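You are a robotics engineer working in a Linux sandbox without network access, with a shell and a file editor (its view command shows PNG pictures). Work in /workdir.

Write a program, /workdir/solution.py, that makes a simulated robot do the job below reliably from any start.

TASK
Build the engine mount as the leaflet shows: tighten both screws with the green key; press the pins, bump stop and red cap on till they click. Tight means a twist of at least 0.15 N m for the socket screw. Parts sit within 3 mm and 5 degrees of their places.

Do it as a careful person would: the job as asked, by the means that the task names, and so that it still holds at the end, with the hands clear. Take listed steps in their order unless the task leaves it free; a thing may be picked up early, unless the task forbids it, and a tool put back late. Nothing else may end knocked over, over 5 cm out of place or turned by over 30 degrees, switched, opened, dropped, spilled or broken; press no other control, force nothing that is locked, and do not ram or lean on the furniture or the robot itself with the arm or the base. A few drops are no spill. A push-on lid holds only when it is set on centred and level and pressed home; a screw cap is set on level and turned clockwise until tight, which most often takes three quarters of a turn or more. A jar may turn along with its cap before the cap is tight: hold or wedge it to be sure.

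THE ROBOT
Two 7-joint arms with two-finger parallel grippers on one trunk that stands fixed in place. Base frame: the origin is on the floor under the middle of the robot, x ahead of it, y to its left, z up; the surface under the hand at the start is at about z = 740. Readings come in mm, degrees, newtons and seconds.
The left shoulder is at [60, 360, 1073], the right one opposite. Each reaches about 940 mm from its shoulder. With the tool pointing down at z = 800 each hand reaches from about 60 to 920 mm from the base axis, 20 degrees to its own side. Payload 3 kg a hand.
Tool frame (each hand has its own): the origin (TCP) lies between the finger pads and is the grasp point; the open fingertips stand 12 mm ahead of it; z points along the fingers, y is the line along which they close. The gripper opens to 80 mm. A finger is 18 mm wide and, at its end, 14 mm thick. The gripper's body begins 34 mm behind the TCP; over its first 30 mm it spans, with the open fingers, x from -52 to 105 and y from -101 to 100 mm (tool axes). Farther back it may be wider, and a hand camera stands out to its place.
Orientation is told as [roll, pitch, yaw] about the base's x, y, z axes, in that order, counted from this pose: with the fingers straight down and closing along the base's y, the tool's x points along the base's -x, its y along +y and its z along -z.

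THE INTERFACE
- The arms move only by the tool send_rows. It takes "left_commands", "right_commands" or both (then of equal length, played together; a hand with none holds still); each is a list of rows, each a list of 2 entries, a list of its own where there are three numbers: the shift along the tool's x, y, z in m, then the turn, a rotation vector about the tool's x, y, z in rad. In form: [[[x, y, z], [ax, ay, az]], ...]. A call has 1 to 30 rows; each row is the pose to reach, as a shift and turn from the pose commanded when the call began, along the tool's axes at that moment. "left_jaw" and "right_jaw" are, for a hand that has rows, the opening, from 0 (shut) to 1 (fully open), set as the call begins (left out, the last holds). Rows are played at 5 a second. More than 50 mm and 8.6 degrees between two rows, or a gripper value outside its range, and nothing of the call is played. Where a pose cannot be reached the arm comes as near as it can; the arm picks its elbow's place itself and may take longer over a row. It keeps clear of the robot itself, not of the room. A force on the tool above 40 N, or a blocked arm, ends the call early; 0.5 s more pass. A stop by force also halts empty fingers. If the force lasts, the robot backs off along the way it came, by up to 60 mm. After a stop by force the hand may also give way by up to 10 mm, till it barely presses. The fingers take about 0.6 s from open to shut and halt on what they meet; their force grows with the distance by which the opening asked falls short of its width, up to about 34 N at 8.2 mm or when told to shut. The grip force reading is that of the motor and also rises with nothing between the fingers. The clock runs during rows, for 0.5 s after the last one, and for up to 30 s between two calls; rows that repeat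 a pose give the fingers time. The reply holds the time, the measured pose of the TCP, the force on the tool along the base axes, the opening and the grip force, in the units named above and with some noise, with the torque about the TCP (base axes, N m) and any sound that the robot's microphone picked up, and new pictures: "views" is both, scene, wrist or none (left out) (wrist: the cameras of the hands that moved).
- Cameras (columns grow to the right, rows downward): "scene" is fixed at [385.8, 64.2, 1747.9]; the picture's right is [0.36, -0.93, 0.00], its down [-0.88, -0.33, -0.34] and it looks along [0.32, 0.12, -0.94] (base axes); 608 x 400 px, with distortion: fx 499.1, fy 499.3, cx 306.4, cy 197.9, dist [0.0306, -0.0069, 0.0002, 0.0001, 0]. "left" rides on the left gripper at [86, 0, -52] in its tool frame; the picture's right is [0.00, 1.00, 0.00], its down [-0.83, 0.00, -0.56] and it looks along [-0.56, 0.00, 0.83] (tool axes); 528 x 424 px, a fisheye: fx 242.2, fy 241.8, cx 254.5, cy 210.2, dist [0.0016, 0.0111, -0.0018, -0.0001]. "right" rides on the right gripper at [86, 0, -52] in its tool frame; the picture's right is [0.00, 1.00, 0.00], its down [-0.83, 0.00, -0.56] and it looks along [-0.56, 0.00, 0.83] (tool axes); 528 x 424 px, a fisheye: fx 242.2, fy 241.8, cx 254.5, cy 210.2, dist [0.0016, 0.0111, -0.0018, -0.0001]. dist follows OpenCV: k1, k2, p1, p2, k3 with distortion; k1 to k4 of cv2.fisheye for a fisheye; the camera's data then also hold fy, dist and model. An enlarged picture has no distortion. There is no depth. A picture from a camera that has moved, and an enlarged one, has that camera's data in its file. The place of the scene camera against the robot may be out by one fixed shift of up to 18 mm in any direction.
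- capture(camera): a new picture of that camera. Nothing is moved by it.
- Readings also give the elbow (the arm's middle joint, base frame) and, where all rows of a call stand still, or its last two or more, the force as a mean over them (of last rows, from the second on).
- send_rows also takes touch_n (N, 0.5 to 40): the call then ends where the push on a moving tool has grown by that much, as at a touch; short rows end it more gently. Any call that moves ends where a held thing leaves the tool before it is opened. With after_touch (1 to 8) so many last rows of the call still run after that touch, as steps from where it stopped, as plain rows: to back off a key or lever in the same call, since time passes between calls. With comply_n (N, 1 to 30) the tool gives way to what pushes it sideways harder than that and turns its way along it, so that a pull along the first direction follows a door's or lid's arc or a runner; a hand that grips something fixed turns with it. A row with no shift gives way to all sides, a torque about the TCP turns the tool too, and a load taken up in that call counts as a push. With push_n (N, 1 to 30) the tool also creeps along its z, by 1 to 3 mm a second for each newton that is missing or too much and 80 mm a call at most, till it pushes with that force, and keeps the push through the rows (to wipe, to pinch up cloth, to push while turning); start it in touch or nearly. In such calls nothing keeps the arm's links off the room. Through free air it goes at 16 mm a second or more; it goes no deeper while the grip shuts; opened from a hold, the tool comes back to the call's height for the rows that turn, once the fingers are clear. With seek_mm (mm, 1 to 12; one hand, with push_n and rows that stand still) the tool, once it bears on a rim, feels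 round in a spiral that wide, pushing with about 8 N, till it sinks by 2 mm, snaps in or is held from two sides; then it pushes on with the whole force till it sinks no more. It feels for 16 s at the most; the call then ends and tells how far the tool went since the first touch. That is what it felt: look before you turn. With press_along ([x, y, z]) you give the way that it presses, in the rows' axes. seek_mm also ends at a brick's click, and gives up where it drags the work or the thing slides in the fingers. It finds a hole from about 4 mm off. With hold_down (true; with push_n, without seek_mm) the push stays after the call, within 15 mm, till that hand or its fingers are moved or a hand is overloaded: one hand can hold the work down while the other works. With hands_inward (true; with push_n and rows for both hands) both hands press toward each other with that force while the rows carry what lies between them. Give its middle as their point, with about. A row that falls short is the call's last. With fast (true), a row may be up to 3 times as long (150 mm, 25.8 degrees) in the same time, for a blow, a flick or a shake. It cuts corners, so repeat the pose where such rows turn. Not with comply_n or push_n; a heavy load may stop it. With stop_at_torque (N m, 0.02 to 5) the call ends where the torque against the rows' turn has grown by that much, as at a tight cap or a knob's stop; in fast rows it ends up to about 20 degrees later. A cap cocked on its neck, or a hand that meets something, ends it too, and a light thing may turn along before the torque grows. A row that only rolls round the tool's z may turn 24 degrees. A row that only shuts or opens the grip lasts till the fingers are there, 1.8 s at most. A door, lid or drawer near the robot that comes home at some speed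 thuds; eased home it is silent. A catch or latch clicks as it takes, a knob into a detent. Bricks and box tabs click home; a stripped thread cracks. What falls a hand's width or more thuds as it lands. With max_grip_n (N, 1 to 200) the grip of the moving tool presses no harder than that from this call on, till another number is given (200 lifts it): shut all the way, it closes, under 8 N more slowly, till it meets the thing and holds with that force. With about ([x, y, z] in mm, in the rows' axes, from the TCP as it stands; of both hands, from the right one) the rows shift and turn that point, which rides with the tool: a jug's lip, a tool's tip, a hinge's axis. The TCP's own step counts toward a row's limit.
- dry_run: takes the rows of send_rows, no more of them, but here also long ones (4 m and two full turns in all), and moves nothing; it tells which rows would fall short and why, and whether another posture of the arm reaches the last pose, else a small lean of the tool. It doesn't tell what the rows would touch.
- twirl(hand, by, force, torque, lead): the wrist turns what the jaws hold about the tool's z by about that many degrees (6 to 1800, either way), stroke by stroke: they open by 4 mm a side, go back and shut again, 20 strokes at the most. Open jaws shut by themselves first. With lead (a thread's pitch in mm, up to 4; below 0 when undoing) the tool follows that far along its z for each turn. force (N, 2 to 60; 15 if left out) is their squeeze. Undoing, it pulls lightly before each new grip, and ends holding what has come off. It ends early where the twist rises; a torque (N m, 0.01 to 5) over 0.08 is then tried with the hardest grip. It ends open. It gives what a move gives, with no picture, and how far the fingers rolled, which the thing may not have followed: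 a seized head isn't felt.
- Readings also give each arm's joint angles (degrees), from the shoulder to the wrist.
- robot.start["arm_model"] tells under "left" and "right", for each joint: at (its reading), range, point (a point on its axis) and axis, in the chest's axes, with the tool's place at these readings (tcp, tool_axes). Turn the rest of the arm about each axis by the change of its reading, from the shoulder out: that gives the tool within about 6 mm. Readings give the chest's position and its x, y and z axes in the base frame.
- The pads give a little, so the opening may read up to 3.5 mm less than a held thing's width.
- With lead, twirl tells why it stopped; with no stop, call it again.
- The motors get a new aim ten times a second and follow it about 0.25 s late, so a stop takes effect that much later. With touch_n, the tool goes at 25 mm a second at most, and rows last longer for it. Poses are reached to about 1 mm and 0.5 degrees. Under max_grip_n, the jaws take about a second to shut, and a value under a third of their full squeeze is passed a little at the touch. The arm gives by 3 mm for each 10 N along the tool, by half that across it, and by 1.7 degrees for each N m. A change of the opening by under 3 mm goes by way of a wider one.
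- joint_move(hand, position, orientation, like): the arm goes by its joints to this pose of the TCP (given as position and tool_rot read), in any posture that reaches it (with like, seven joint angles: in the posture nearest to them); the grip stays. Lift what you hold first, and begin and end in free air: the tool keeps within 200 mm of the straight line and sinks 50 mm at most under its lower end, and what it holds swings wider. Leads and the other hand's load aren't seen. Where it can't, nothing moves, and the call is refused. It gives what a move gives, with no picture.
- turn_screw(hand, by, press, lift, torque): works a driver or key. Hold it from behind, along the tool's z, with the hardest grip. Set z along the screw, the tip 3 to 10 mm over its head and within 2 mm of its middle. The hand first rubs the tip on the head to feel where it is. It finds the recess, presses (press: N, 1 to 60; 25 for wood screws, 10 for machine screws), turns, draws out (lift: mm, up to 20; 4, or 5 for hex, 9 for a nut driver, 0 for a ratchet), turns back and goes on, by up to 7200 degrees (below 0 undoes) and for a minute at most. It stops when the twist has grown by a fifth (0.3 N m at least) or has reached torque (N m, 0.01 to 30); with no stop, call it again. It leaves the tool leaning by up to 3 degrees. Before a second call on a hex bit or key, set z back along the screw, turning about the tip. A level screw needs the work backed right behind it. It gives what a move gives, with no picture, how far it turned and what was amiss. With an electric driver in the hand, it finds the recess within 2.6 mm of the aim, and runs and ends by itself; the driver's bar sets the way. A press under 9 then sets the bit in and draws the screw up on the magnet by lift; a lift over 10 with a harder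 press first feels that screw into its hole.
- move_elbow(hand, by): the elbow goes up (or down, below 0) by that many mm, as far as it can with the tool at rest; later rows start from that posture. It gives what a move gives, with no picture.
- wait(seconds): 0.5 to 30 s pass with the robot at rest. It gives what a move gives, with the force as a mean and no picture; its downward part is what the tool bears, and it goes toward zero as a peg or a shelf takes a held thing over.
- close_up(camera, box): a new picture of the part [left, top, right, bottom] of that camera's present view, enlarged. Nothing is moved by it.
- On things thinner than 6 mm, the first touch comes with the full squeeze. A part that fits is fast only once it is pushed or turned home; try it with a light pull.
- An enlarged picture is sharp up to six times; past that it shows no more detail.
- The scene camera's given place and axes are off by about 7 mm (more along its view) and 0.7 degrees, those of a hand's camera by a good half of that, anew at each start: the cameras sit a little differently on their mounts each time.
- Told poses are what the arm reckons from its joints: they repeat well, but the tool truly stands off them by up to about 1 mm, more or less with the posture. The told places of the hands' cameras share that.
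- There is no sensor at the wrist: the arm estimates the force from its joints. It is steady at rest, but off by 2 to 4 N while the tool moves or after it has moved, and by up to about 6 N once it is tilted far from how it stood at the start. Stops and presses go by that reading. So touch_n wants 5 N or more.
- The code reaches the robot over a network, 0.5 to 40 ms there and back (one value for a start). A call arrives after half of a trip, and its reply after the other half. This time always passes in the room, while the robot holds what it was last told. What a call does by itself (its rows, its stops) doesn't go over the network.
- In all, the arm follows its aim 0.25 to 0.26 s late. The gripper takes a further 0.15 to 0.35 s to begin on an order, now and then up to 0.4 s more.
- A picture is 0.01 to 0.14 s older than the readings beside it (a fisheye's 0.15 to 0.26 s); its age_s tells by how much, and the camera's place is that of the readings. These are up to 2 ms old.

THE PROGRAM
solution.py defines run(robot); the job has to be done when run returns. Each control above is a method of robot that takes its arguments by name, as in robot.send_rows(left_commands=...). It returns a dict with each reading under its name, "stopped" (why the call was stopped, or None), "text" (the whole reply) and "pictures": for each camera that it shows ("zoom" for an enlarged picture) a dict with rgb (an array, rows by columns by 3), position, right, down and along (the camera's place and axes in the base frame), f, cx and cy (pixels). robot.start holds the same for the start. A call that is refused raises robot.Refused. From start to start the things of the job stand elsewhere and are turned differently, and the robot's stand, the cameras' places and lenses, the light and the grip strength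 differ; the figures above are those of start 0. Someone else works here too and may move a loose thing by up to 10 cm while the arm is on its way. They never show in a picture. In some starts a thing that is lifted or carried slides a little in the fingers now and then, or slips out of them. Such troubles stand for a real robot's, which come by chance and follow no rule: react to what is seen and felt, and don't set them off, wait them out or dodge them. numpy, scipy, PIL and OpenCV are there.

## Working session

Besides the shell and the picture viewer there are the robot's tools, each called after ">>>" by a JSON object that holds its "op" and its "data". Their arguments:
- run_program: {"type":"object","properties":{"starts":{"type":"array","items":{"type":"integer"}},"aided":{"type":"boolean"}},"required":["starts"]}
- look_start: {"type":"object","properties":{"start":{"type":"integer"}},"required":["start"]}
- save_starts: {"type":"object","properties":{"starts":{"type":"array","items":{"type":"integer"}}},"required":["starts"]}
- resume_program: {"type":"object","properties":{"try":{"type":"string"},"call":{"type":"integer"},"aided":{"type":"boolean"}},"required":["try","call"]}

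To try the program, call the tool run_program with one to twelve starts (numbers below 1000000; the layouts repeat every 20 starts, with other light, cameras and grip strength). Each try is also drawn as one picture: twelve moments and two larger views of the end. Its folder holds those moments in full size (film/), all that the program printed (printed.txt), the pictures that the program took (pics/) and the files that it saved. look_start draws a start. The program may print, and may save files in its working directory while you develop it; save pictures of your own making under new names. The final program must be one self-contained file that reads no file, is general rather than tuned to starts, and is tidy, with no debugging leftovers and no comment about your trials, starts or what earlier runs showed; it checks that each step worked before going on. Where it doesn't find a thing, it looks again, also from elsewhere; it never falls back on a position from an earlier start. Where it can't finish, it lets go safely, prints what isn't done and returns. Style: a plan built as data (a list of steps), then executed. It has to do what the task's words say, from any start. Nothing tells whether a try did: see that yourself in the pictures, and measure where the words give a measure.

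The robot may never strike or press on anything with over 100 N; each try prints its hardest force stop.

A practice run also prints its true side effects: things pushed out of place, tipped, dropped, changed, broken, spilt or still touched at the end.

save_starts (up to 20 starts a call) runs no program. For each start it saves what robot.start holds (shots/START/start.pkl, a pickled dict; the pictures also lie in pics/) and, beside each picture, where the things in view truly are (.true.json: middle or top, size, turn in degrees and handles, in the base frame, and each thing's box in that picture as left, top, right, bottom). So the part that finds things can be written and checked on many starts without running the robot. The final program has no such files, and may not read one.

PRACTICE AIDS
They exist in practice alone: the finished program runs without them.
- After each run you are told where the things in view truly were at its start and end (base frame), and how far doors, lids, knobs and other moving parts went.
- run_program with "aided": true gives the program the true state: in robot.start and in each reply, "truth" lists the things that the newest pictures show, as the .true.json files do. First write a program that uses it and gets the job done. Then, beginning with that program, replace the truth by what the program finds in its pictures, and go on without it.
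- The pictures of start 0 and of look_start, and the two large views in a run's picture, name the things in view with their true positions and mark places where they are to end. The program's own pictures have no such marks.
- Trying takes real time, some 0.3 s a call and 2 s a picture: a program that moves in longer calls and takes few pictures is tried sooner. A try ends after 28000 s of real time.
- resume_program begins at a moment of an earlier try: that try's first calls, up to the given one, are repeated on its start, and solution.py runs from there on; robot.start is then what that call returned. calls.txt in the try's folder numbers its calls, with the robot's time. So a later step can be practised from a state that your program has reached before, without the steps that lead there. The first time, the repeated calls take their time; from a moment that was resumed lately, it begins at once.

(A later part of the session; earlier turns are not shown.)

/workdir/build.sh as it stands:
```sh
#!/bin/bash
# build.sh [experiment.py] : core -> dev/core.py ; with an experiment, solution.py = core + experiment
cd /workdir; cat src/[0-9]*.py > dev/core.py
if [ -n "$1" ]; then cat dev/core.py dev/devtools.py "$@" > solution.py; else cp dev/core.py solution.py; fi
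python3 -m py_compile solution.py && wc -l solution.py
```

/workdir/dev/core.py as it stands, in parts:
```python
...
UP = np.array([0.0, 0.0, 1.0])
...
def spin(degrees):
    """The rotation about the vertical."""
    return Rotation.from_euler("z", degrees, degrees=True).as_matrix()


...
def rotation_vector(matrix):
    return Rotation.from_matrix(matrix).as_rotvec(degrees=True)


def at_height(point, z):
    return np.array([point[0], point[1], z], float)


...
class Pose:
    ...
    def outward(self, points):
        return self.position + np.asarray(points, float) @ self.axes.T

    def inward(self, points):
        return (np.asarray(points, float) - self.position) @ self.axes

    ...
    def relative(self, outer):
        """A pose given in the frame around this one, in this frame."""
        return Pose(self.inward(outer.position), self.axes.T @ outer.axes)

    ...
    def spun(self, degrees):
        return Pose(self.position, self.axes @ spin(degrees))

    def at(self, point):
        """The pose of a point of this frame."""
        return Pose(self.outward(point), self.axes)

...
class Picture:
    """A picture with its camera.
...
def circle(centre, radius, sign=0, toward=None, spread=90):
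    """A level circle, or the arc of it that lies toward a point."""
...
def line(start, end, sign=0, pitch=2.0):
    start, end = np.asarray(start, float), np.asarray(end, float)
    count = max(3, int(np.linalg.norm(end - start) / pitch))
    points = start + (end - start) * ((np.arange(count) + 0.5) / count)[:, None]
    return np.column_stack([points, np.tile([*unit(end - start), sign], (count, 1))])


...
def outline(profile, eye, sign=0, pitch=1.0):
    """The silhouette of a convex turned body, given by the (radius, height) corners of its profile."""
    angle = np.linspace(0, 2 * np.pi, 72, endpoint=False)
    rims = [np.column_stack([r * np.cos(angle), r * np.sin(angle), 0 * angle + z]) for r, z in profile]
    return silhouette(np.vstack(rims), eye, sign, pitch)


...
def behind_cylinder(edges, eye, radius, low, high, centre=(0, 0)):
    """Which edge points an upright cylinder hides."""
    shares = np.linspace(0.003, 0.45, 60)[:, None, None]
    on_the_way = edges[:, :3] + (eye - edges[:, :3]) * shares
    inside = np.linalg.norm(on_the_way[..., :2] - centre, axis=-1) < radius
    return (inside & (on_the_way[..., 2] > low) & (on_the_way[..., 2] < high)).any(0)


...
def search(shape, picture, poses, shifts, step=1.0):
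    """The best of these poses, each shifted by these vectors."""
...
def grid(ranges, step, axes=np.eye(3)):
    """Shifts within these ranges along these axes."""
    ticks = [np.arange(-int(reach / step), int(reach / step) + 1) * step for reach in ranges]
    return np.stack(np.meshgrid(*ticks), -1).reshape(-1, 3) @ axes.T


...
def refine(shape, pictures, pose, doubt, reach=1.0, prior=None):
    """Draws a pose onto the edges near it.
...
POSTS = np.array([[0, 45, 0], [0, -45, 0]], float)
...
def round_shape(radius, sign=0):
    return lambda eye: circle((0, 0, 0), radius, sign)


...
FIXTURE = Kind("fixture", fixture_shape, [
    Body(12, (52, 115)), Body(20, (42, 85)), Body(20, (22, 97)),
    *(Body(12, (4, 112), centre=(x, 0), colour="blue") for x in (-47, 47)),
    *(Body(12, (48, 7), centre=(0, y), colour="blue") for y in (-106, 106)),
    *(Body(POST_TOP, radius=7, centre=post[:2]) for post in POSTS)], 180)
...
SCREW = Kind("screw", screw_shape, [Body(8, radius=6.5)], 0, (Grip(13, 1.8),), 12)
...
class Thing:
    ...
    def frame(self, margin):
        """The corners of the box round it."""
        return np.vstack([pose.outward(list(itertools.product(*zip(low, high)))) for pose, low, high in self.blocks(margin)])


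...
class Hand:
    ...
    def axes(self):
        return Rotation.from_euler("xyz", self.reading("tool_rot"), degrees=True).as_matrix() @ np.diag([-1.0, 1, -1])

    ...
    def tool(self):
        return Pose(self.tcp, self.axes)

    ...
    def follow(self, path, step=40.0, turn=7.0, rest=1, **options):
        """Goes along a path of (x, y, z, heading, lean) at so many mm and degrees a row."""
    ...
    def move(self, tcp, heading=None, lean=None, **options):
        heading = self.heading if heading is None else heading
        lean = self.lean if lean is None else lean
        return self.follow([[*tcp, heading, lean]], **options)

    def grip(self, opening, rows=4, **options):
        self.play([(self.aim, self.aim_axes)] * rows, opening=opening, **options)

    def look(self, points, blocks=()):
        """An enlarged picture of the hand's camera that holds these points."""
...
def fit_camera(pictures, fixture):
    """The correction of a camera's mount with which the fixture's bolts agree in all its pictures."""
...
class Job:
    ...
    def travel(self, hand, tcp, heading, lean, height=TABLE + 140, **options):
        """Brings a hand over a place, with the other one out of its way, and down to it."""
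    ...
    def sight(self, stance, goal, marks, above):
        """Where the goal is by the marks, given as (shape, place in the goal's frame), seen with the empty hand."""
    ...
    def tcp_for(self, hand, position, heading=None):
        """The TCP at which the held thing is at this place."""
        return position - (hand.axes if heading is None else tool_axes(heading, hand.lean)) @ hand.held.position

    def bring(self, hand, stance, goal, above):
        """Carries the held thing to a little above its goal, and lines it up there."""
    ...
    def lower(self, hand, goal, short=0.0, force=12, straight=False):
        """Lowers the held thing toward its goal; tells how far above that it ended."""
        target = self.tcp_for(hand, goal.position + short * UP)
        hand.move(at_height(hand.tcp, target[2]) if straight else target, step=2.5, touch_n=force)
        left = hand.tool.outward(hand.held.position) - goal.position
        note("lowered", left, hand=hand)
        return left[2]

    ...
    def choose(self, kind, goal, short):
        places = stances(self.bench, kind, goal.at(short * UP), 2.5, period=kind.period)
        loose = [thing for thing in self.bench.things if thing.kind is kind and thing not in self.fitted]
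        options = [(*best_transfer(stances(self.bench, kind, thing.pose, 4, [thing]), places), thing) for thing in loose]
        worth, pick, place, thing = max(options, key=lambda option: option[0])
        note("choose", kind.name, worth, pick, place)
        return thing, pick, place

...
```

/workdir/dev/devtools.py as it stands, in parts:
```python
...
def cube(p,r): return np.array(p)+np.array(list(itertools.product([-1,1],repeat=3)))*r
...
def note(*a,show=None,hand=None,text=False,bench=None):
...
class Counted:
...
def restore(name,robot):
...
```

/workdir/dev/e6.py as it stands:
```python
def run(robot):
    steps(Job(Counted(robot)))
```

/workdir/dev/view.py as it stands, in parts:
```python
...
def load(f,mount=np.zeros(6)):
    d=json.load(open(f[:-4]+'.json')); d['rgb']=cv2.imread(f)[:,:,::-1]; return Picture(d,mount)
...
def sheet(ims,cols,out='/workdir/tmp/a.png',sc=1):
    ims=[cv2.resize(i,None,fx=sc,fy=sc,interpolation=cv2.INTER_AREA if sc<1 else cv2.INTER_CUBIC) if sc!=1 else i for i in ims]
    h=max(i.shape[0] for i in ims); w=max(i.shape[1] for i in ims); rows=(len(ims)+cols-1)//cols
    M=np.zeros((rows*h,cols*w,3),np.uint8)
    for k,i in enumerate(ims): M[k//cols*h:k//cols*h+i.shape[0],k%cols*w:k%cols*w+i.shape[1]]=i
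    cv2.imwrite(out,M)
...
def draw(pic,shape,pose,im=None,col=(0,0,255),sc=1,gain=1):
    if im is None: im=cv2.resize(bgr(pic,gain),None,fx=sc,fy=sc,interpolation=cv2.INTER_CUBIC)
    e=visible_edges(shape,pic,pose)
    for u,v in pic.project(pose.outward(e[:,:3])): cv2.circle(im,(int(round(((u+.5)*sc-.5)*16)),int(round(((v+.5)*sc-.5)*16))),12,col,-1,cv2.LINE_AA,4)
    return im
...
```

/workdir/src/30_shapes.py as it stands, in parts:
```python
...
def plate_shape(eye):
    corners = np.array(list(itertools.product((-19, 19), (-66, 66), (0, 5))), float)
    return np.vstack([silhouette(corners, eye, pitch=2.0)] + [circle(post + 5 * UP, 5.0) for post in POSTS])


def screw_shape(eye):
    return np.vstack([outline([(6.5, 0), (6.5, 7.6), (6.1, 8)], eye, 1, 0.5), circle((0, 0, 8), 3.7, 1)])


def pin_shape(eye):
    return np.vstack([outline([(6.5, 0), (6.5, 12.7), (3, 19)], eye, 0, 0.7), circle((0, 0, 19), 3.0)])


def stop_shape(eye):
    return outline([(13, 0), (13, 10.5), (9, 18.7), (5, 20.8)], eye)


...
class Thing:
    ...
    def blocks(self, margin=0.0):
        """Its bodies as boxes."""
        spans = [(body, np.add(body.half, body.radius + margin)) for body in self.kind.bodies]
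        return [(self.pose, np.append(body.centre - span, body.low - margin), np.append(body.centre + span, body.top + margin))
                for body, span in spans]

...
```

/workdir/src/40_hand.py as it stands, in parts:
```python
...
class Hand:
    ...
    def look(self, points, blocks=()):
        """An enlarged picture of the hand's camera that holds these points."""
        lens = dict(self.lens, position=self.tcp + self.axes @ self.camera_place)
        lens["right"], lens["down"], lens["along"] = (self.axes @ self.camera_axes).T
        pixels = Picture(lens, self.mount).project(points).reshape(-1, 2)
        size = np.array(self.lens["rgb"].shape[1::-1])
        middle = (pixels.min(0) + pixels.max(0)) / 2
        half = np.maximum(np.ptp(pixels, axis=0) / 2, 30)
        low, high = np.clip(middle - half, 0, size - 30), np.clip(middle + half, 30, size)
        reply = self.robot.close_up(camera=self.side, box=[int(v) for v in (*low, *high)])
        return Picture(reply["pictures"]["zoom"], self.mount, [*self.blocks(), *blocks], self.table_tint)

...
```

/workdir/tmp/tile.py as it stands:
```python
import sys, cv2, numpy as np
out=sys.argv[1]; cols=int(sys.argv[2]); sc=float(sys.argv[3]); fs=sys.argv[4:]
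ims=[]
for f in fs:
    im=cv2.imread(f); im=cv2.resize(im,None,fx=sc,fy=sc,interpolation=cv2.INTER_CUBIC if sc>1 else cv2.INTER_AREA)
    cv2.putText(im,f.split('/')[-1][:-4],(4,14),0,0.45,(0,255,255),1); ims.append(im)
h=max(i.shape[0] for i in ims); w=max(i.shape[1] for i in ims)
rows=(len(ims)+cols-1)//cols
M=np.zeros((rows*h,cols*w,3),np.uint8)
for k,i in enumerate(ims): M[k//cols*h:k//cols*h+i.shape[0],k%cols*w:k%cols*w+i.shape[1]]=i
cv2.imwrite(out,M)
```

```bash
cd /workdir && R=runs/015_start2; cut -c1-300 $R/log.txt; python3 tmp/tile.py tmp/a.png 4 0.75 $R/v00[1-7]* $R/v009*
```

```text
[306] key [ 858.73 -380.57  744.  ] 0.80 [ 859.75 -380.7   740.  ]
[310] pick key right 180.80 -20 [ 856.45 -381.34  744.  ] [-2.27 -0.77 -0.  ] 0.37 free z -0.60 #1
[313] gripped | p=[ 855.5 -382.4  830.4] F=[ 0.5 -0.8 -1. ] M=[0.19 0.04 0.26] w=69.8 q=[-1 54  0 79  0 27  1] 
[314] lifted | p=[ 855.9 -382.5  860.5] F=[ 1.3 -0.2 -2.8] M=[ 0.22 -0.01 -0.12] w=69.8 q=[-1 50  0 80  0 29  1] 
[318] in hand [ 0.37  3.33 -0.49] [ 1.24 -3.2   0.84] 0.82 #2
[318] held [26.05  1.64 82.88] [-0.96  0.01 -0.29  0.02  1.   -0.03  0.29 -0.03 -0.96]
[320] tip [ 819.66 -203.91  837.61] #3 | p=[ 819.7 -208.2  924.4] F=[-0.9 -0.8 -1.5] M=[ 0.31  0.01 -0.05] w=69.8 q=[-10  48  25  76  -1  49 -64] 
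[320] screw [ 819.35 -205.39  823.86] 0.57 #4
[322] tip [ 819.42 -204.52  837.31] #5 | p=[ 815.5 -206.3  924.1] F=[ 0.2  0.1 -2.5] M=[ 0.1  -0.1  -0.02] w=69.8 q=[11 40  1 89 -2 31  3] 
[322] screw [ 818.83 -204.94  823.86] 0.54 #6
[324] tip [ 819.23 -203.52  837.61] #7 | p=[ 815.5 -201.4  924.4] F=[ 0.3 -0.2 -1.3] M=[ 0.07 -0.06  0.05] w=69.8 q=[ 31  47 -22  76  -3  51  68] 
[324] screw [ 819.4  -204.43  823.86] 0.47 #8
[326] tip [ 818.97 -203.86  836.92] #9 | p=[ 819.1 -208.2  923.7] F=[ 0.6 -1.7 -2.2] M=[0.3  0.13 0.  ] w=69.8 q=[-10  48  25  76  -1  49 -63] 
[326] screw [ 819.53 -204.93  823.86] 0.55 #10
```

View /workdir/tmp/a.png

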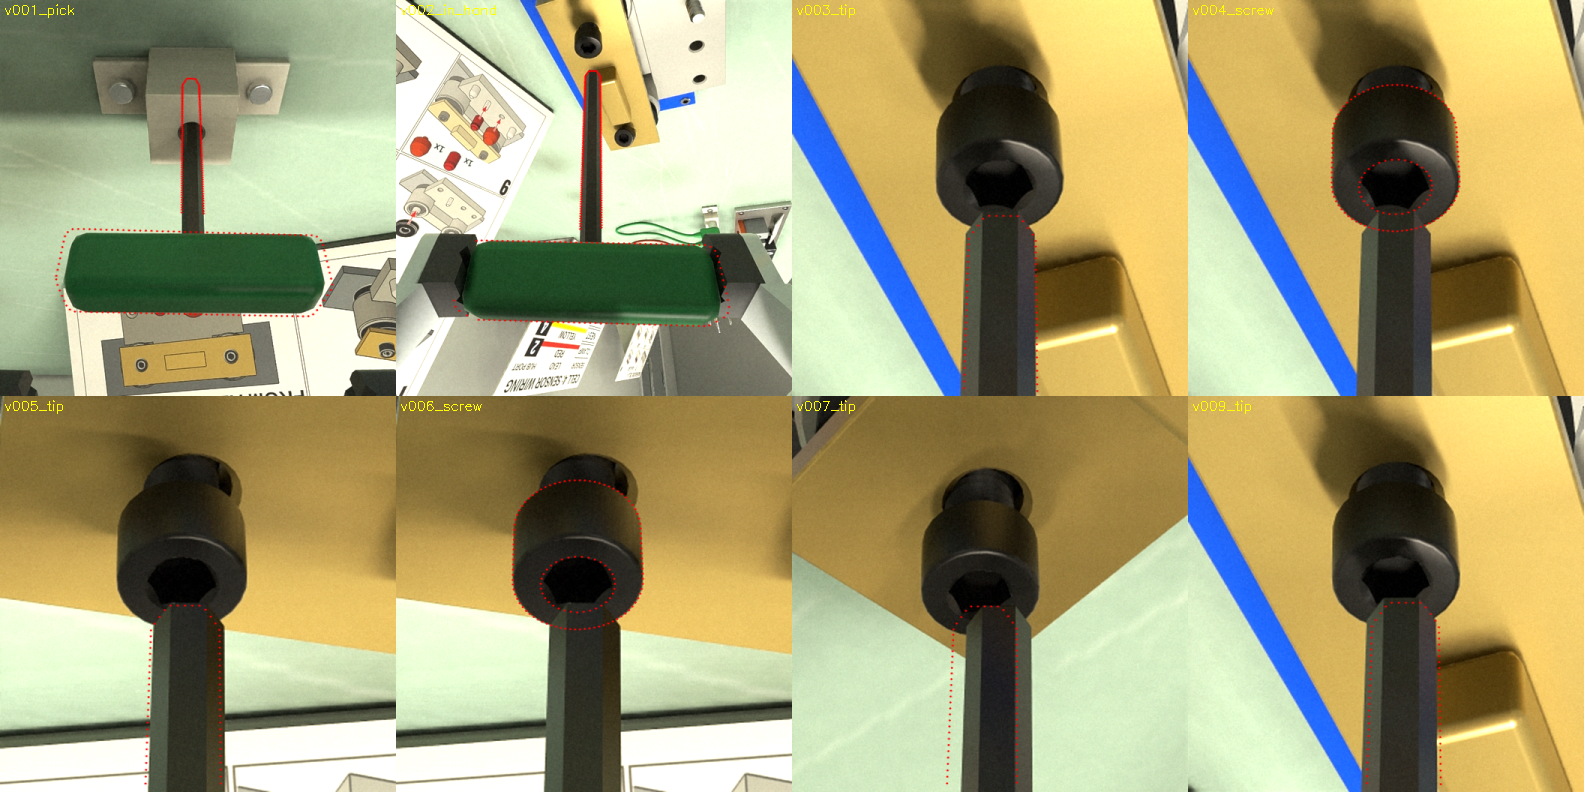

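```bash
cd /workdir && cat > dev/e9.py <<'E'
def run(robot):
    job=restore('/workdir/runs/014_start2/state10.pkl',Counted(robot))
    h=job.hands['right']
    goal=job.fixture.pose.at(POSTS[1]+77*UP)
    thing,pick,place=job.choose(SCREW,goal,0)
    place.heading=385
    goal=job.sight(place,goal,[(round_shape(5.2),0*UP)],22)
    job.pick(thing,pick)
    job.bring(h,place,goal,15)
    job.lower(h,goal,0,8)
    def pic(tag):
        p=h.look(cube(goal.position+10*UP,14)); p.blocks=[]
        cam=Picture(p.data)
        note(tag,h.tool.inward(cam.position)-h.camera_place,show=(p,),hand=h)
    pic('down')
    for k in range(5):
        tip=h.tool.outward(h.held.position)
        path=[[*job.tcp_for(h,at_height(tip,tip[2]-2.0),c),c,h.lean] for c in np.linspace(385,285,11)]
        h.follow(path,stop_at_torque=0.3,rest=2); note('turned',h.tool.outward(h.held.position)-goal.position,hand=h)
        if k==0:
            a=h.aim.copy(); h.move(a+5*UP,step=2,rest=3); note('pull',h.tool.outward(h.held.position)-goal.position,hand=h); h.move(a,step=2)
        h.move(h.aim+1.5*UP)
        h.grip(20); pic('open')
        h.follow([[*job.tcp_for(h,at_height(tip,tip[2]-0.3),c),c,h.lean] for c in np.linspace(285,385,11)]); pic('back')
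        h.grip(0,5); note('gripped',hand=h)
    h.grip(20); h.move(h.aim+40*UP); pic('end')
E
./build.sh dev/e9.py
```

```text
1305 solution.py
```

>>> {"op": "resume_program", "data": {"try": "014_start2", "call": 280}}

```text
start 2: the program ran to its end; ended at 642 s after 63 calls; force stops 0; side effects: none; picture: runs/016_start2/film.png
truly, at the start (base frame, mm): rubber ring middle [733.0, -119.0, 745.0], turned -80.0 degrees; rubber ring middle [729.0, 18.0, 745.0], turned 64.0 degrees; rubber ring middle [635.0, 195.0, 745.0], turned 79.0 degrees; rubber ring middle [662.0, 120.0, 745.0], turned -23.0 degrees; mount bush middle [767.0, 94.0, 756.0], turned -23.0 degrees; mount bush middle [821.0, 84.0, 756.0], turned -60.0 degrees; cast mount arm middle [624.0, -91.0, 756.0], turned 177.0 degrees; ribbed top plate middle [684.0, -268.0, 748.0], turned -176.0 degrees; socket screw middle [714.0, -341.0, 754.0], turned -90.0 degrees; socket screw middle [714.0, -385.0, 754.0], turned -90.0 degrees; locating pin middle [714.0, -429.0, 761.0], turned -90.0 degrees; locating pin middle [762.0, -385.0, 761.0], turned -90.0 degrees; orange bump stop middle [762.0, -341.0, 761.0], turned -90.0 degrees; red thread cap middle [809.0, -550.0, 750.0], turned -139.0 degrees; green plug middle [770.0, 283.0, 763.0], turned 90.0 degrees; green plug middle [770.0, 337.0, 763.0], turned 90.0 degrees
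truly, at the end (base frame, mm): rubber ring middle [818.0, -204.0, 807.0], turned -134.0 degrees; rubber ring middle [819.0, -205.0, 765.0], turned -116.0 degrees; rubber ring middle [818.0, -114.0, 765.0], turned 38.0 degrees; rubber ring middle [818.0, -114.0, 807.0], turned 180.0 degrees; mount bush middle [818.0, -114.0, 786.0], turned -87.0 degrees; mount bush middle [818.0, -204.0, 786.0], turned 0.0 degrees; cast mount arm middle [793.0, -159.0, 786.0], turned -90.0 degrees; ribbed top plate middle [817.0, -158.0, 821.0], turned -90.0 degrees; socket screw middle [817.0, -118.0, 821.0], turned 135.0 degrees; socket screw middle [819.0, -204.0, 820.0], turned -88.0 degrees; locating pin middle [714.0, -429.0, 761.0], turned -90.0 degrees; locating pin middle [762.0, -385.0, 761.0], turned -90.0 degrees; orange bump stop middle [762.0, -341.0, 761.0], turned -90.0 degrees; red thread cap middle [809.0, -550.0, 750.0], turned -139.0 degrees; mount foot middle [818.0, -159.0, 782.0], turned -90.0 degrees; green t-handle key middle [858.0, -380.0, 792.0], turned -90.0 degrees
```

```bash
cd /workdir && R=runs/016_start2; cut -c1-260 $R/log.txt; python3 tmp/tile.py tmp/a.png 6 0.5 $R/v00[3-9]* $R/v01*
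```

```text
[280] choose screw 1.26 <r c260 t20 w13 tip1.8 turn0 0.89> <r c290 t20 w13 tip1.8 turn0 1.00>
[287] sight [ 820.44 -203.73  818.43] [1.1  1.49 1.43] 0.48 #1
[291] pick screw right 260.00 20 [ 714.82 -385.69  756.  ] [-0.76 -0.5   0.  ] 0.64 free z 0.15 #2
[294] gripped | p=[ 715.1 -385.6  771.5] F=[-0.9 -0.3  0.9] M=[ 0.09 -0.13  0.05] w=12.2 q=[  4  46  -3  96 -25  45 -59] 
[299] in hand [ 0.73  0.24 -0.05] [ 0.23 -0.75  0.  ] 0.42 #3
[302] lowered [-0.27 -0.5   5.32] | p=[ 819.1 -204.   839.3] F=[ 1.1 -1.5  0.8] M=[0.13 0.16 0.25] w=12.2 q=[ -15   55   32   84  -36   31 -175] stopped in row 6 (right hand): the force on the tool changed by as much
[303] down [1.62 0.79 0.35] #4 | p=[ 819.1 -204.   839.3] F=[ 1.1 -1.5  0.8] M=[0.13 0.16 0.25] w=12.2 q=[ -15   55   32   84  -36   31 -175] stopped in row 6 (right hand): the force on the tool changed by as much
[304] turned [-1.97 -3.03  5.03] | p=[ 819.  -205.6  839. ] F=[-7.4 -6.4  3.2] M=[0.08 0.12 0.03] w=12.2 q=[ 14  60   2  60 -25  63 -78] 
[305] pull [-1.96 -3.05  5.03] | p=[ 819.  -205.6  839. ] F=[-1.6 -5.1 -3.2] M=[0.11 0.02 0.02] w=11.9 q=[ 14  60   2  60 -25  63 -78] 
[309] open [ 1.34 -0.85  0.51] #5 | p=[ 819.  -205.6  839.1] F=[0.  0.2 0.2] M=[0.06 0.04 0.1 ] w=20.2 q=[ 14  60   2  60 -25  63 -78] 
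[311] back [1.82 1.03 0.31] #6 | p=[ 818.5 -203.6  839.3] F=[ 1.3 -0.1 -1.7] M=[ 0.28  0.02 -0.01] w=20.2 q=[ -15   56   32   84  -36   31 -176] 
[312] gripped | p=[ 818.7 -204.5  839.4] F=[ 1.2 -2.5 -2. ] M=[ 0.16 -0.02  0.06] w=11.5 q=[ -15   56   32   84  -36   31 -176] 
[313] turned [-2.06 -2.47  5.23] | p=[ 818.9 -205.1  839.2] F=[-6.  -6.2  5.2] M=[ 0.17 -0.11  0.12] w=11.5 q=[ 14  60   2  60 -25  63 -78] 
[316] open [ 1.33 -0.69  0.37] #7 | p=[ 818.9 -205.1  839.3] F=[ 1.1 -0.9  0.5] M=[0.1  0.03 0.02] w=20.5 q=[ 14  60   2  60 -25  63 -78] 
[318] back [1.92 0.95 0.42] #8 | p=[ 817.9 -204.7  839.1] F=[ 1.1 -0.7  0.1] M=[0.11 0.19 0.14] w=20.5 q=[ -15   55   32   84  -36   31 -176] 
[319] gripped | p=[ 818.  -204.7  839.3] F=[1.5 0.  0.2] M=[0.06 0.14 0.06] w=12.2 q=[ -15   55   32   84  -36   31 -176] 
[320] turned [-2.46 -1.51  5.02] | p=[ 818.4 -204.2  839. ] F=[-1.4 -1.1  3. ] M=[0.04 0.02 0.09] w=12.2 q=[ 14  60   3  61 -25  62 -78] 
[323] open [ 1.54 -0.96  0.42] #9 | p=[ 818.3 -204.3  838.9] F=[ 0.3 -0.1 -0.3] M=[ 0.   -0.02  0.1 ] w=20.2 q=[ 14  60   3  61 -25  62 -78] 
[325] back [1.67 0.79 0.59] #10 | p=[ 817.6 -205.   838.9] F=[ 0.5 -1.9 -1. ] M=[0.27 0.05 0.17] w=20.2 q=[ -15   55   32   84  -36   31 -175] 
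[326] gripped | p=[ 817.5 -205.   839.3] F=[ 0.1 -1.1  0.5] M=[0.19 0.18 0.07] w=10.8 q=[ -15   55   32   84  -36   31 -175] 
[327] turned [-2.55 -0.86  5.12] | p=[ 818.3 -203.6  839.1] F=[-2.5 -2.5  3.7] M=[ 0.32 -0.07  0.08] w=10.8 q=[ 14  59   3  61 -25  62 -77] 
[330] open [ 1.23 -0.76  0.13] #11 | p=[ 818.8 -204.6  839. ] F=[ 0.  -0.9 -0.6] M=[0.14 0.01 0.13] w=19.8 q=[ 14  59   3  61 -26  62 -77] 
[332] back [1.82 0.53 0.03] #12 | p=[ 817.7 -205.2  839.2] F=[ 0.4  0.  -0.4] M=[0.1  0.05 0.02] w=19.8 q=[ -15   55   32   84  -37   30 -175] 
[333] gripped | p=[ 817.7 -205.2  839.2] F=[-0.2 -0.9 -1. ] M=[ 0.23 -0.02  0.14] w=11.9 q=[ -15   55   32   84  -37   30 -175] 
[334] turned [-2.56 -1.14  4.72] | p=[ 818.3 -203.8  838.7] F=[-2.7 -2.2  2.9] M=[ 0.08 -0.07  0.21] w=11.5 q=[ 14  60   3  61 -25  62 -77] 
[337] open [ 1.35 -0.74  0.47] #13 | p=[ 819.  -204.9  838.8] F=[ 0.  -0.1  0.3] M=[ 0.04 -0.03  0.08] w=19.4 q=[ 14  60   3  61 -25  62 -77] 
[339] back [ 1.44  0.47 -0.11] #14 | p=[ 817.5 -205.4  839.2] F=[ 0.4 -0.8 -1.8] M=[0.29 0.06 0.04] w=19.4 q=[ -15   55   32   84  -37   30 -175] 
[340] gripped | p=[ 817.3 -205.3  839.3] F=[ 0.3  0.3 -0.8] M=[0.25 0.17 0.06] w=11.9 q=[ -15   55   32   84  -37   30 -175] 
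[343] end [1.73 0.67 0.26] #15 | p=[ 817.6 -205.7  878.9] F=[ 1.  -0.4 -2.5] M=[ 0.27  0.04 -0.11] w=19.8 q=[ -17   52   34   85  -35   34 -176] 
```

View /workdir/tmp/a.png

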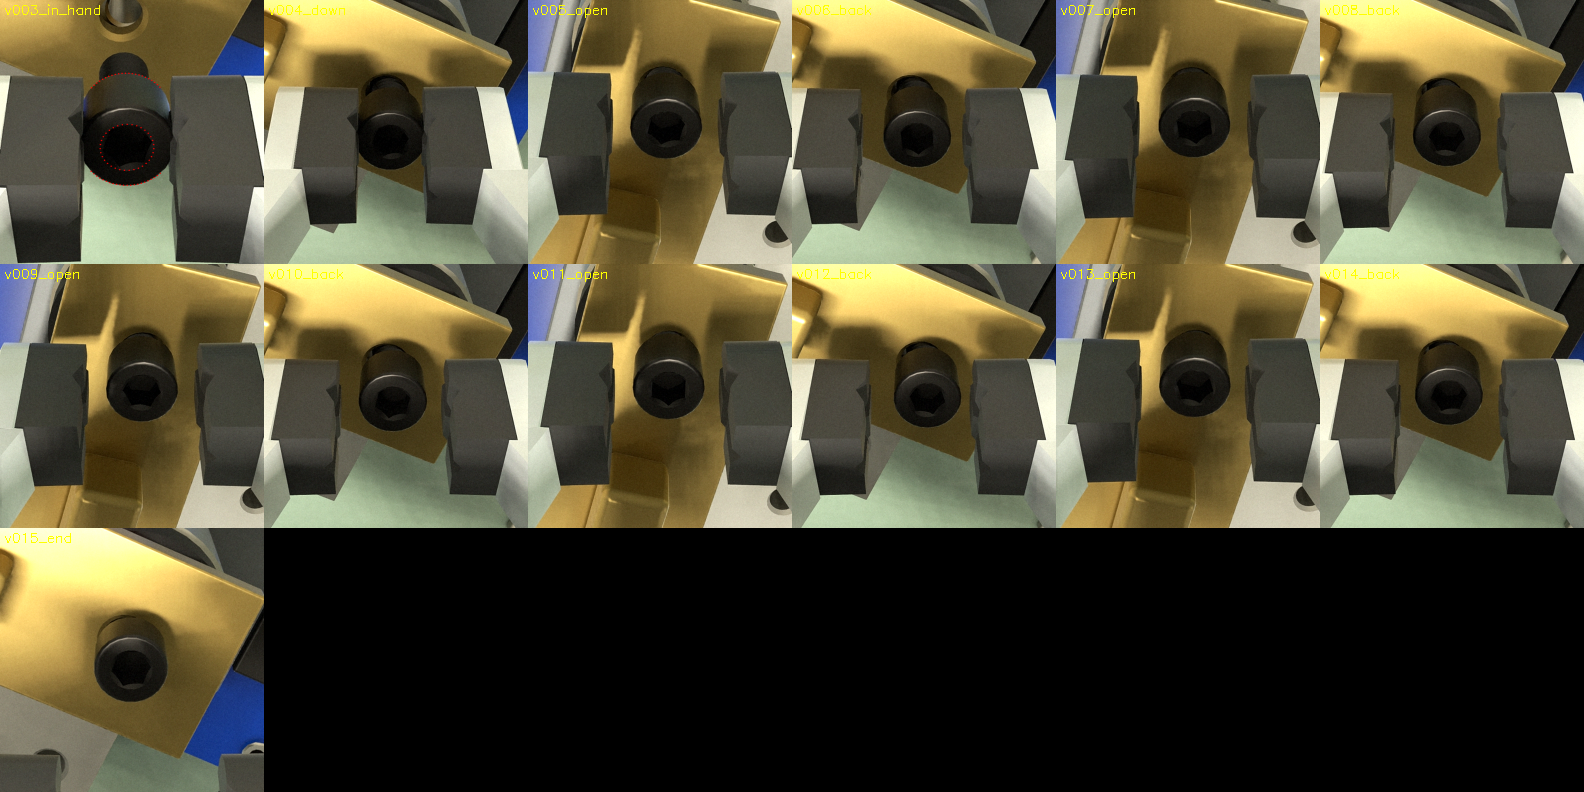

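```bash
cd /workdir && cat > dev/e10.py <<'E'
def run(robot):
    job=Job(Counted(robot)); h=job.hands['right']; out=[]
    h.grip(0)
    out.append(({k:v for k,v in robot.start.items() if k!='pictures'},None,robot.start['pictures']['right']))
    F=np.array([818,-160,930.])
    for dx,dy,c,t in ((0,0,385,20),(0,0,330,20),(0,0,285,20),(-40,0,250,-20),(-40,0,190,-20),(-40,0,130,-20),(-20,0,90,20),(0,0,90,40),(-30,0,120,0),(-30,0,180,0),(0,0,180,10),(-30,0,270,0),(-150,100,180,20),(-150,-200,260,20),(0,0,330,40),(0,0,385,20)):
        job.travel(h,F+[dx,dy,0],c,t,rest=2)
        r1=h.reply
        r=robot.close_up(camera='right',box=[0,0,528,424])
        out.append(({k:v for k,v in r1.items() if k!='pictures'},{k:v for k,v in r.items() if k!='pictures'},r['pictures']['zoom']))
        p=h.look(Thing(FIXTURE,Pose(at_height(F,740))).frame(6)); out[-1]+=(p.data,)
    pickle.dump(out,open('cam.pkl','wb'))
    print(r.keys(), r['text'][:600])
E
./build.sh dev/e10.py
```

```text
1292 solution.py
```

>>> {"op": "run_program", "data": {"starts": [2]}}

```text
start 2: the program ran to its end; ended at 56 s after 51 calls; force stops 0; side effects: none; picture: runs/017_start2/film.png
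truly, at the start (base frame, mm): rubber ring middle [733.0, -119.0, 745.0], turned -80.0 degrees; rubber ring middle [729.0, 18.0, 745.0], turned 64.0 degrees; rubber ring middle [635.0, 195.0, 745.0], turned 79.0 degrees; rubber ring middle [662.0, 120.0, 745.0], turned -23.0 degrees; mount bush middle [767.0, 94.0, 756.0], turned -23.0 degrees; mount bush middle [821.0, 84.0, 756.0], turned -60.0 degrees; cast mount arm middle [624.0, -91.0, 756.0], turned 177.0 degrees; ribbed top plate middle [684.0, -268.0, 748.0], turned -176.0 degrees; socket screw middle [714.0, -341.0, 754.0], turned -90.0 degrees; socket screw middle [714.0, -385.0, 754.0], turned -90.0 degrees; locating pin middle [714.0, -429.0, 761.0], turned -90.0 degrees; locating pin middle [762.0, -385.0, 761.0], turned -90.0 degrees; orange bump stop middle [762.0, -341.0, 761.0], turned -90.0 degrees; red thread cap middle [809.0, -550.0, 750.0], turned -139.0 degrees; green plug middle [770.0, 283.0, 763.0], turned 90.0 degrees; green plug middle [770.0, 337.0, 763.0], turned 90.0 degrees
truly, at the end (base frame, mm): rubber ring middle [733.0, -119.0, 745.0], turned -80.0 degrees; rubber ring middle [729.0, 18.0, 745.0], turned 64.0 degrees; rubber ring middle [635.0, 195.0, 745.0], turned 79.0 degrees; rubber ring middle [662.0, 120.0, 745.0], turned -23.0 degrees; mount bush middle [767.0, 94.0, 756.0], turned -23.0 degrees; mount bush middle [821.0, 84.0, 756.0], turned -60.0 degrees; cast mount arm middle [624.0, -91.0, 756.0], turned 177.0 degrees; ribbed top plate middle [684.0, -268.0, 748.0], turned -176.0 degrees; socket screw middle [714.0, -341.0, 754.0], turned -90.0 degrees; socket screw middle [714.0, -385.0, 754.0], turned -90.0 degrees; locating pin middle [714.0, -429.0, 761.0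], turned -90.0 degrees; locating pin middle [762.0, -385.0, 761.0], turned -90.0 degrees; orange bump stop middle [762.0, -341.0, 761.0], turned -90.0 degrees; red thread cap middle [809.0, -550.0, 750.0], turned -139.0 degrees; mount foot middle [818.0, -160.0, 782.0], turned -90.0 degrees; green t-handle key middle [858.0, -380.0, 792.0], turned -90.0 degrees
dict_keys(['stopped', 'text', '0.51 times; it has an f, cx and cy of its own', 'pictures']) 0.51 times; it has an f, cx and cy of its own
```

```bash
cd /workdir/dev && cat > m2.py <<'E'
from view import *
D=pickle.load(open('/workdir/runs/017_start2/cam.pkl','rb'))
def tool(r): return Pose(np.array(r['right_position'],float),Rotation.from_euler('xyz',r['right_tool_rot'],degrees=True).as_matrix()@np.diag([-1.,1,-1]))
ref=None
for d in D:
    T=tool(d[0]); c=Picture(d[2]); rel=T.relative(Pose(c.position,c.axes))
    if ref is None: ref=rel
    print(d[0]['right_tool_rot'],'dp tool',rel.position-ref.position,'base',T.axes@(rel.position-ref.position),'dr',rotation_vector(rel.axes@ref.axes.T),d[2].get('age_s'),np.round(d[0]['right_joint angles']))
print(ref.position,ref.axes)
print({k:v for k,v in D[1][2].items() if k!='rgb'})
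print(D[1][0]['text'])
E
python3 m2.py
```

```text
[0.0, 0.0, 0.0] dp tool [0. 0. 0.] base [0. 0. 0.] dr [ 0. -0. -0.] 0.256 [  0. -34.   0. 152.   0.  62.   0.]
[0.2, 20.1, -155.0] dp tool [1.4  0.58 0.41] base [1.57 0.08 0.1 ] dr [ 0.04  0.07 -0.05] 0.231 [  -3.   44.   22.   84.  -18.   36. -182.]
[-0.2, 20.0, 149.9] dp tool [ 1.68 -0.29  0.39] base [ 1.63 -0.6   0.21] dr [ 0.03  0.05 -0.05] 0.234 [  18.   44.   -1.   77.  -20.   46. -121.]
[0.1, 20.1, 105.1] dp tool [ 1.38 -1.13  0.51] base [ 1.47 -1.12 -0.  ] dr [ 0.06  0.02 -0.1 ] 0.238 [ 24.  57.  -9.  53. -14.  72. -82.]
[0.0, -20.1, 70.0] dp tool [ 0.92 -0.84  0.02] base [ 0.5  -1.09 -0.34] dr [ 0.03  0.02 -0.08] 0.258 [ 11.  38.   3.  87.  21.  46. -71.]
[0.0, -20.0, 9.9] dp tool [ 0.17 -0.2   0.16] base [-0.07 -0.22 -0.21] dr [0.01 0.02 0.02] 0.248 [ 33.  37. -19.  96.  17.  30.  -4.]
[0.0, -19.8, -49.9] dp tool [0.1  0.25 0.34] base [ 0.21  0.14 -0.35] dr [-0.02  0.1  -0.08] 0.252 [ 51.  49. -43.  83.  16.  50.  62.]
[0.0, 19.9, -90.1] dp tool [ 0.68  1.09 -0.19] base [1.09 0.57 0.41] dr [ 0.07  0.09 -0.06] 0.232 [ 30.  50. -29.  70.  46.  67.  81.]
[0.0, 40.0, -90.2] dp tool [ 0.86  0.69 -0.  ] base [0.69 0.66 0.55] dr [-0.03  0.07 -0.02] 0.236 [ 18.  53. -19.  65.  60.  71.  72.]
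[-0.3, 0.2, -59.7] dp tool [0.17 0.69 0.09] base [ 0.51  0.5  -0.1 ] dr [ 0.01  0.06 -0.05] 0.239 [ 37.  52. -35.  68.  29.  69.  62.]
[0.0, -0.1, -0.2] dp tool [ 0.21 -0.3  -0.05] base [-0.21 -0.3   0.05] dr [ 0.03  0.05 -0.08] 0.243 [ 31.  49. -24.  69.  20.  66.   6.]
[-0.2, 7.9, 0.3] dp tool [-0.03 -0.08  0.15] base [ 0.01 -0.08 -0.16] dr [-0.02  0.02 -0.01] 0.26 [ 19.  72. -20.  24.  21.  94.  11.]
[-1.2, -0.1, 89.9] dp tool [ 1.31 -1.04  0.06] base [ 1.04 -1.31 -0.04] dr [ 0.02  0.03 -0.04] 0.24 [ 24.  45. -13.  74.  10.  61. -79.]
[0.1, 19.6, 0.0] dp tool [-0.05 -0.21 -0.28] base [ 0.14 -0.21  0.24] dr [-0.01  0.04 -0.06] 0.244 [ 42.  45. -26.  74.  25.  84.  13.]
[-0.6, 19.7, 79.8] dp tool [ 1.28 -0.93  0.43] base [ 0.68 -1.49  0.04] dr [ 0.04 -0.04 -0.03] 0.248 [ 31.  25. -29. 111. -10.  52. -70.]
[-0.1, 40.4, 150.0] dp tool [ 1.76 -0.14  0.4 ] base [ 1.46 -0.68  0.83] dr [0.06 0.02 0.01] 0.261 [  36.   43.  -23.   88.  -34.   28. -101.]
[0.0, 20.3, -154.9] dp tool [1.44 0.74 0.45] base [ 1.68 -0.03  0.08] dr [ 0.09  0.05 -0.02] 0.232 [  -3.   44.   22.   84.  -18.   35. -182.]
[ 85.5   0.  -52.2] [[-0.   -0.83 -0.56]
 [ 1.   -0.   -0.  ]
 [-0.   -0.56  0.83]]
{'position': array([ 876.3, -134.6, 1008.9]), 'right': array([ 0.42, -0.91,  0.  ]), 'down': array([-0.88, -0.41,  0.24]), 'along': array([-0.22, -0.1 , -0.97]), 'f': 123.1, 'cx': 263.8, 'cy': 263.8, 'age_s': 0.231}
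time_s: 11.9
left_position: [430.2, 459.4, 1040.4]
left_tool_rot: [0.0, 0.0, 0.0]
left_contact_force: [-0.5, -0.2, 0.3]
left_mean force: [-0.49, -0.09, 0.31]
left_moment: [0.03, -0.15, -0.05]
left_width: 79.9
left_finger_force: 0.1
left_joint angles: [-0.4, -27.8, -14.2, 150.6, -7.9, 56.7, -8.7]
left_elbow: [-16.9, 380.0, 1389.9]
right_position: [818.3, -161.2, 930.4]
right_tool_rot: [0.2, 20.1, -155.0]
right_contact_force: [0.9, -0.8, -0.1]
right_mean force: [0.5, -0.67, 0.15]
right_moment: [0.09, 0.02, 0.11]
right_width: 0.0
right_finger_force: 18.4
right_joint angles: [-3.1, 44.1, 21.9, 83.8, -17.9, 35.5, -181.7]
right_elbow: [335.9, -344.0, 1246.9]
right joints allow a turn about the tool's z of: [340.0, -40.0]
chest position: [-0.0, -0.0, 1073.0]
chest axes: [[1.0, 0.0, 0.0], [0.0, 1.0, 0.0], [0.0, 0.0, 1.0]]
```

```bash
cd /workdir/dev && cat > m3.py <<'E'
from view import *
import core
D=pickle.load(open('/workdir/runs/017_start2/cam.pkl','rb'))
def tool(r): return Pose(np.array(r['right_position'],float),Rotation.from_euler('xyz',r['right_tool_rot'],degrees=True).as_matrix()@np.diag([-1.,1,-1]))
A=[];b=[]
for d in D:
    T=tool(d[0]); c=Picture(d[2]); A.append(np.hstack([np.eye(3),T.axes.T])); b.append(T.inward(c.position))
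A=np.vstack(A);b=np.concatenate(b); x=np.linalg.lstsq(A,b,rcond=None)[0]; print(x); print((A@x-b).reshape(-1,3).T)
rel=tool(D[0][0]).relative(Pose(Picture(D[0][2]).position,Picture(D[0][2]).axes))
core.note=lambda *a,**k: print(*a)
F=Pose(np.array([818,-160,740.]))
fit_camera([Picture(d[3]) for d in D[1:]],F)
def rigid(d):
    T=tool(d[0]); return Picture(dict(d[3],position=T.outward([86,0,-52])))
fit_camera([rigid(d) for d in D[1:]],F)
E
python3 m3.py
```

```text
[ 86.42   0.01 -52.08   0.88  -0.27   0.04]
[[ 0.04  0.18  0.1   0.02 -0.06 -0.03  0.08 -0.   -0.12  0.07 -0.17  0.09 -0.12  0.15 -0.24 -0.13  0.13]
 [-0.26  0.05  0.1   0.36 -0.07 -0.21  0.26 -0.2   0.21 -0.06  0.04 -0.19  0.17 -0.05  0.02 -0.05 -0.11]
 [ 0.08 -0.09 -0.   -0.25  0.08  0.2   0.01  0.19 -0.08 -0.02  0.13 -0.19  0.04  0.06 -0.3   0.27 -0.13]]
camera 57 [-1.84 -0.81  0.82  0.07 -0.04 -0.04  1.32 -0.41 -0.07] 0.2840418548030357
camera 57 [-1.86 -0.95  0.42  0.1  -0.04 -0.02  0.43 -0.09 -0.09] 0.27760037173564456
```

```bash
cd /workdir
python3 - <<'E'
p='src/40_hand.py'; s=open(p).read()
s=s.replace('''        return Picture(reply["pictures"]["zoom"], self.mount, [*self.blocks(), *blocks], self.table_tint)''','''        data = dict(reply["pictures"]["zoom"], position=lens["position"])
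        return Picture(data, self.mount, [*self.blocks(), *blocks], self.table_tint)''')
open(p,'w').write(s)
p='src/30_shapes.py'; s=open(p).read()
s=s.replace('''def screw_shape(eye):
    return np.vstack([outline([(6.5, 0), (6.5, 7.6), (6.1, 8)], eye, 1, 0.5), circle((0, 0, 8), 3.7, 1)])


def pin_shape(eye):
    return np.vstack([outline([(6.5, 0), (6.5, 12.7), (3, 19)], eye, 0, 0.7), circle((0, 0, 19), 3.0)])


def stop_shape(eye):
    return outline([(13, 0), (13, 10.5), (9, 18.7), (5, 20.8)], eye)
''','''def pegged(profile, length, eye, sign, pitch):
    """The silhouette of a turned body with a peg under it."""
    radius = profile[0][0]
    body, peg = outline(profile, eye, sign, pitch), outline([(3.3, -length), (4, 0.7 - length), (4, 0)], eye, sign, pitch)
    return np.vstack([body[~behind_cylinder(body, 2 * body[:, :3] - eye, 4, -length, 0)],
                      peg[~behind_cylinder(peg, eye, radius + 0.2, -0.2, 8)]])


def hole_shape(eye):
    return np.vstack([circle((0, 0, 0), 5.2), circle((0, 0, -1), 4.2)])


def screw_shape(eye):
    return np.vstack([pegged([(6.5, 0), (6.5, 7.6), (6.1, 8)], 12, eye, 1, 0.5), circle((0, 0, 8), 3.7, 1, eye, 60)])


def socket_shape(eye):
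    """The six edges of a screw's socket, with a corner toward x."""
    side = [np.array([3.15, y, 4.3 + np.hypot(3.15, y)]) for y in np.linspace(-1.7, 1.7, 4)]
    return np.vstack([line(spin(angle) @ start, spin(angle) @ end, 1)
                      for angle in range(30, 360, 60) for start, end in zip(side, side[1:])])


def pin_shape(eye):
    return np.vstack([pegged([(6.5, 0), (6.5, 12.7), (3, 19)], 10, eye, 0, 0.7), circle((0, 0, 19), 3.0)])


def stop_shape(eye):
    return pegged([(13, 0), (13, 10.5), (9, 18.7), (5, 20.8)], 10, eye, 0, 1.0)
''')
s=s.replace("for post in POSTS])\n\n\ndef pegged","for post in POSTS])\n\n\ndef pegged").replace("circle(post + 5 * UP, 5.0)","circle(post + 5 * UP, 5.2)")
s=s.replace('''    shares = np.linspace(0.003, 0.45, 60)''','''    shares = np.linspace(0.003, 0.45, 60)''')
open(p,'w').write(s)
E
cat > dev/m4.py <<'E'
from view import *
j=pickle.load(open('/workdir/runs/014_start2/state9.pkl','rb'))[0]
mount=j[2]['hands']['right'][2]['mount']
P='/workdir/runs/014_start2/pics/'
ims=[]
for n,sh,c in (('303',screw_shape,(714.7,-341.9,756)),('332',screw_shape,(714.8,-385.7,756)),('313',screw_shape,None),('340',screw_shape,None),('367',pin_shape,None),('393',pin_shape,None),('419',stop_shape,None),('348',screw_shape,(819,-204.5,824))):
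    p=load(P+n+'_zoom.png',mount)
    if c is None:
        # held: guess from the camera's pose
        cam=Picture(p.data); R=cam.axes@np.array([[0,-.83,-.56],[1,0,0],[0,-.56,.83]]).T; tcp=cam.position-R@[85.5,0,-52.2]
        c=tcp-UP*{screw_shape:16.1,pin_shape:17,stop_shape:16}[sh]
    pose=search(sh,p,[Pose(np.array(c,float))],grid([3,3,0],.4),.5); pose,share=refine(sh,[p],pose,[2,2,1,2,2,0],.6)
    im=draw(p,sh,pose,gain=2.0)
    if sh is screw_shape:
        h=search(socket_shape,p,[pose.spun(a) for a in range(-30,30,5)],grid([.3,.3,0],.15),.3); h,s2=refine(socket_shape,[p],h,[.3,.3,0,0,0,10],.4); print('hex',h.yaw,s2); im=draw(p,socket_shape,h,im,(0,255,0))
    print(n,pose.position-c,pose.tilt,share); ims.append(im)
sheet(ims,4,sc=.75)
E
./build.sh dev/e6.py; cd dev; python3 m4.py
```

```text
1301 solution.py
hex 0.6263814816356361 0.41452842138804896
303 [ 0.05  0.12 -0.28] 0.1920900313531802 0.6097966233855507
hex 0.5270609423472549 0.38637287688701394
332 [ 0.    0.   -0.03] 0.11540847489264103 0.5968577777930842
hex 12.263199689161668 0.29983313499563047
313 [ 0.24 -0.81 -0.93] 2.691864342999555 0.5582719967702385
hex -27.328515183806907 0.14222824853441965
340 [-0.24 -0.22 -0.12] 3.37749436815742 0.6737880275964386
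367 [-0.65 -0.21 -0.27] 1.570421154185678 0.6884746461371749
393 [-1.28  0.61  0.02] 0.45632765700869776 0.6615044008192809
419 [-0.96 -0.26  1.18] 4.58533873376724 0.8500945352377571
hex -25.058479110874977 0.4820292125568372
348 [ 0.68 -1.13 -0.41] 0.166489481132888 0.7555311521867271
```

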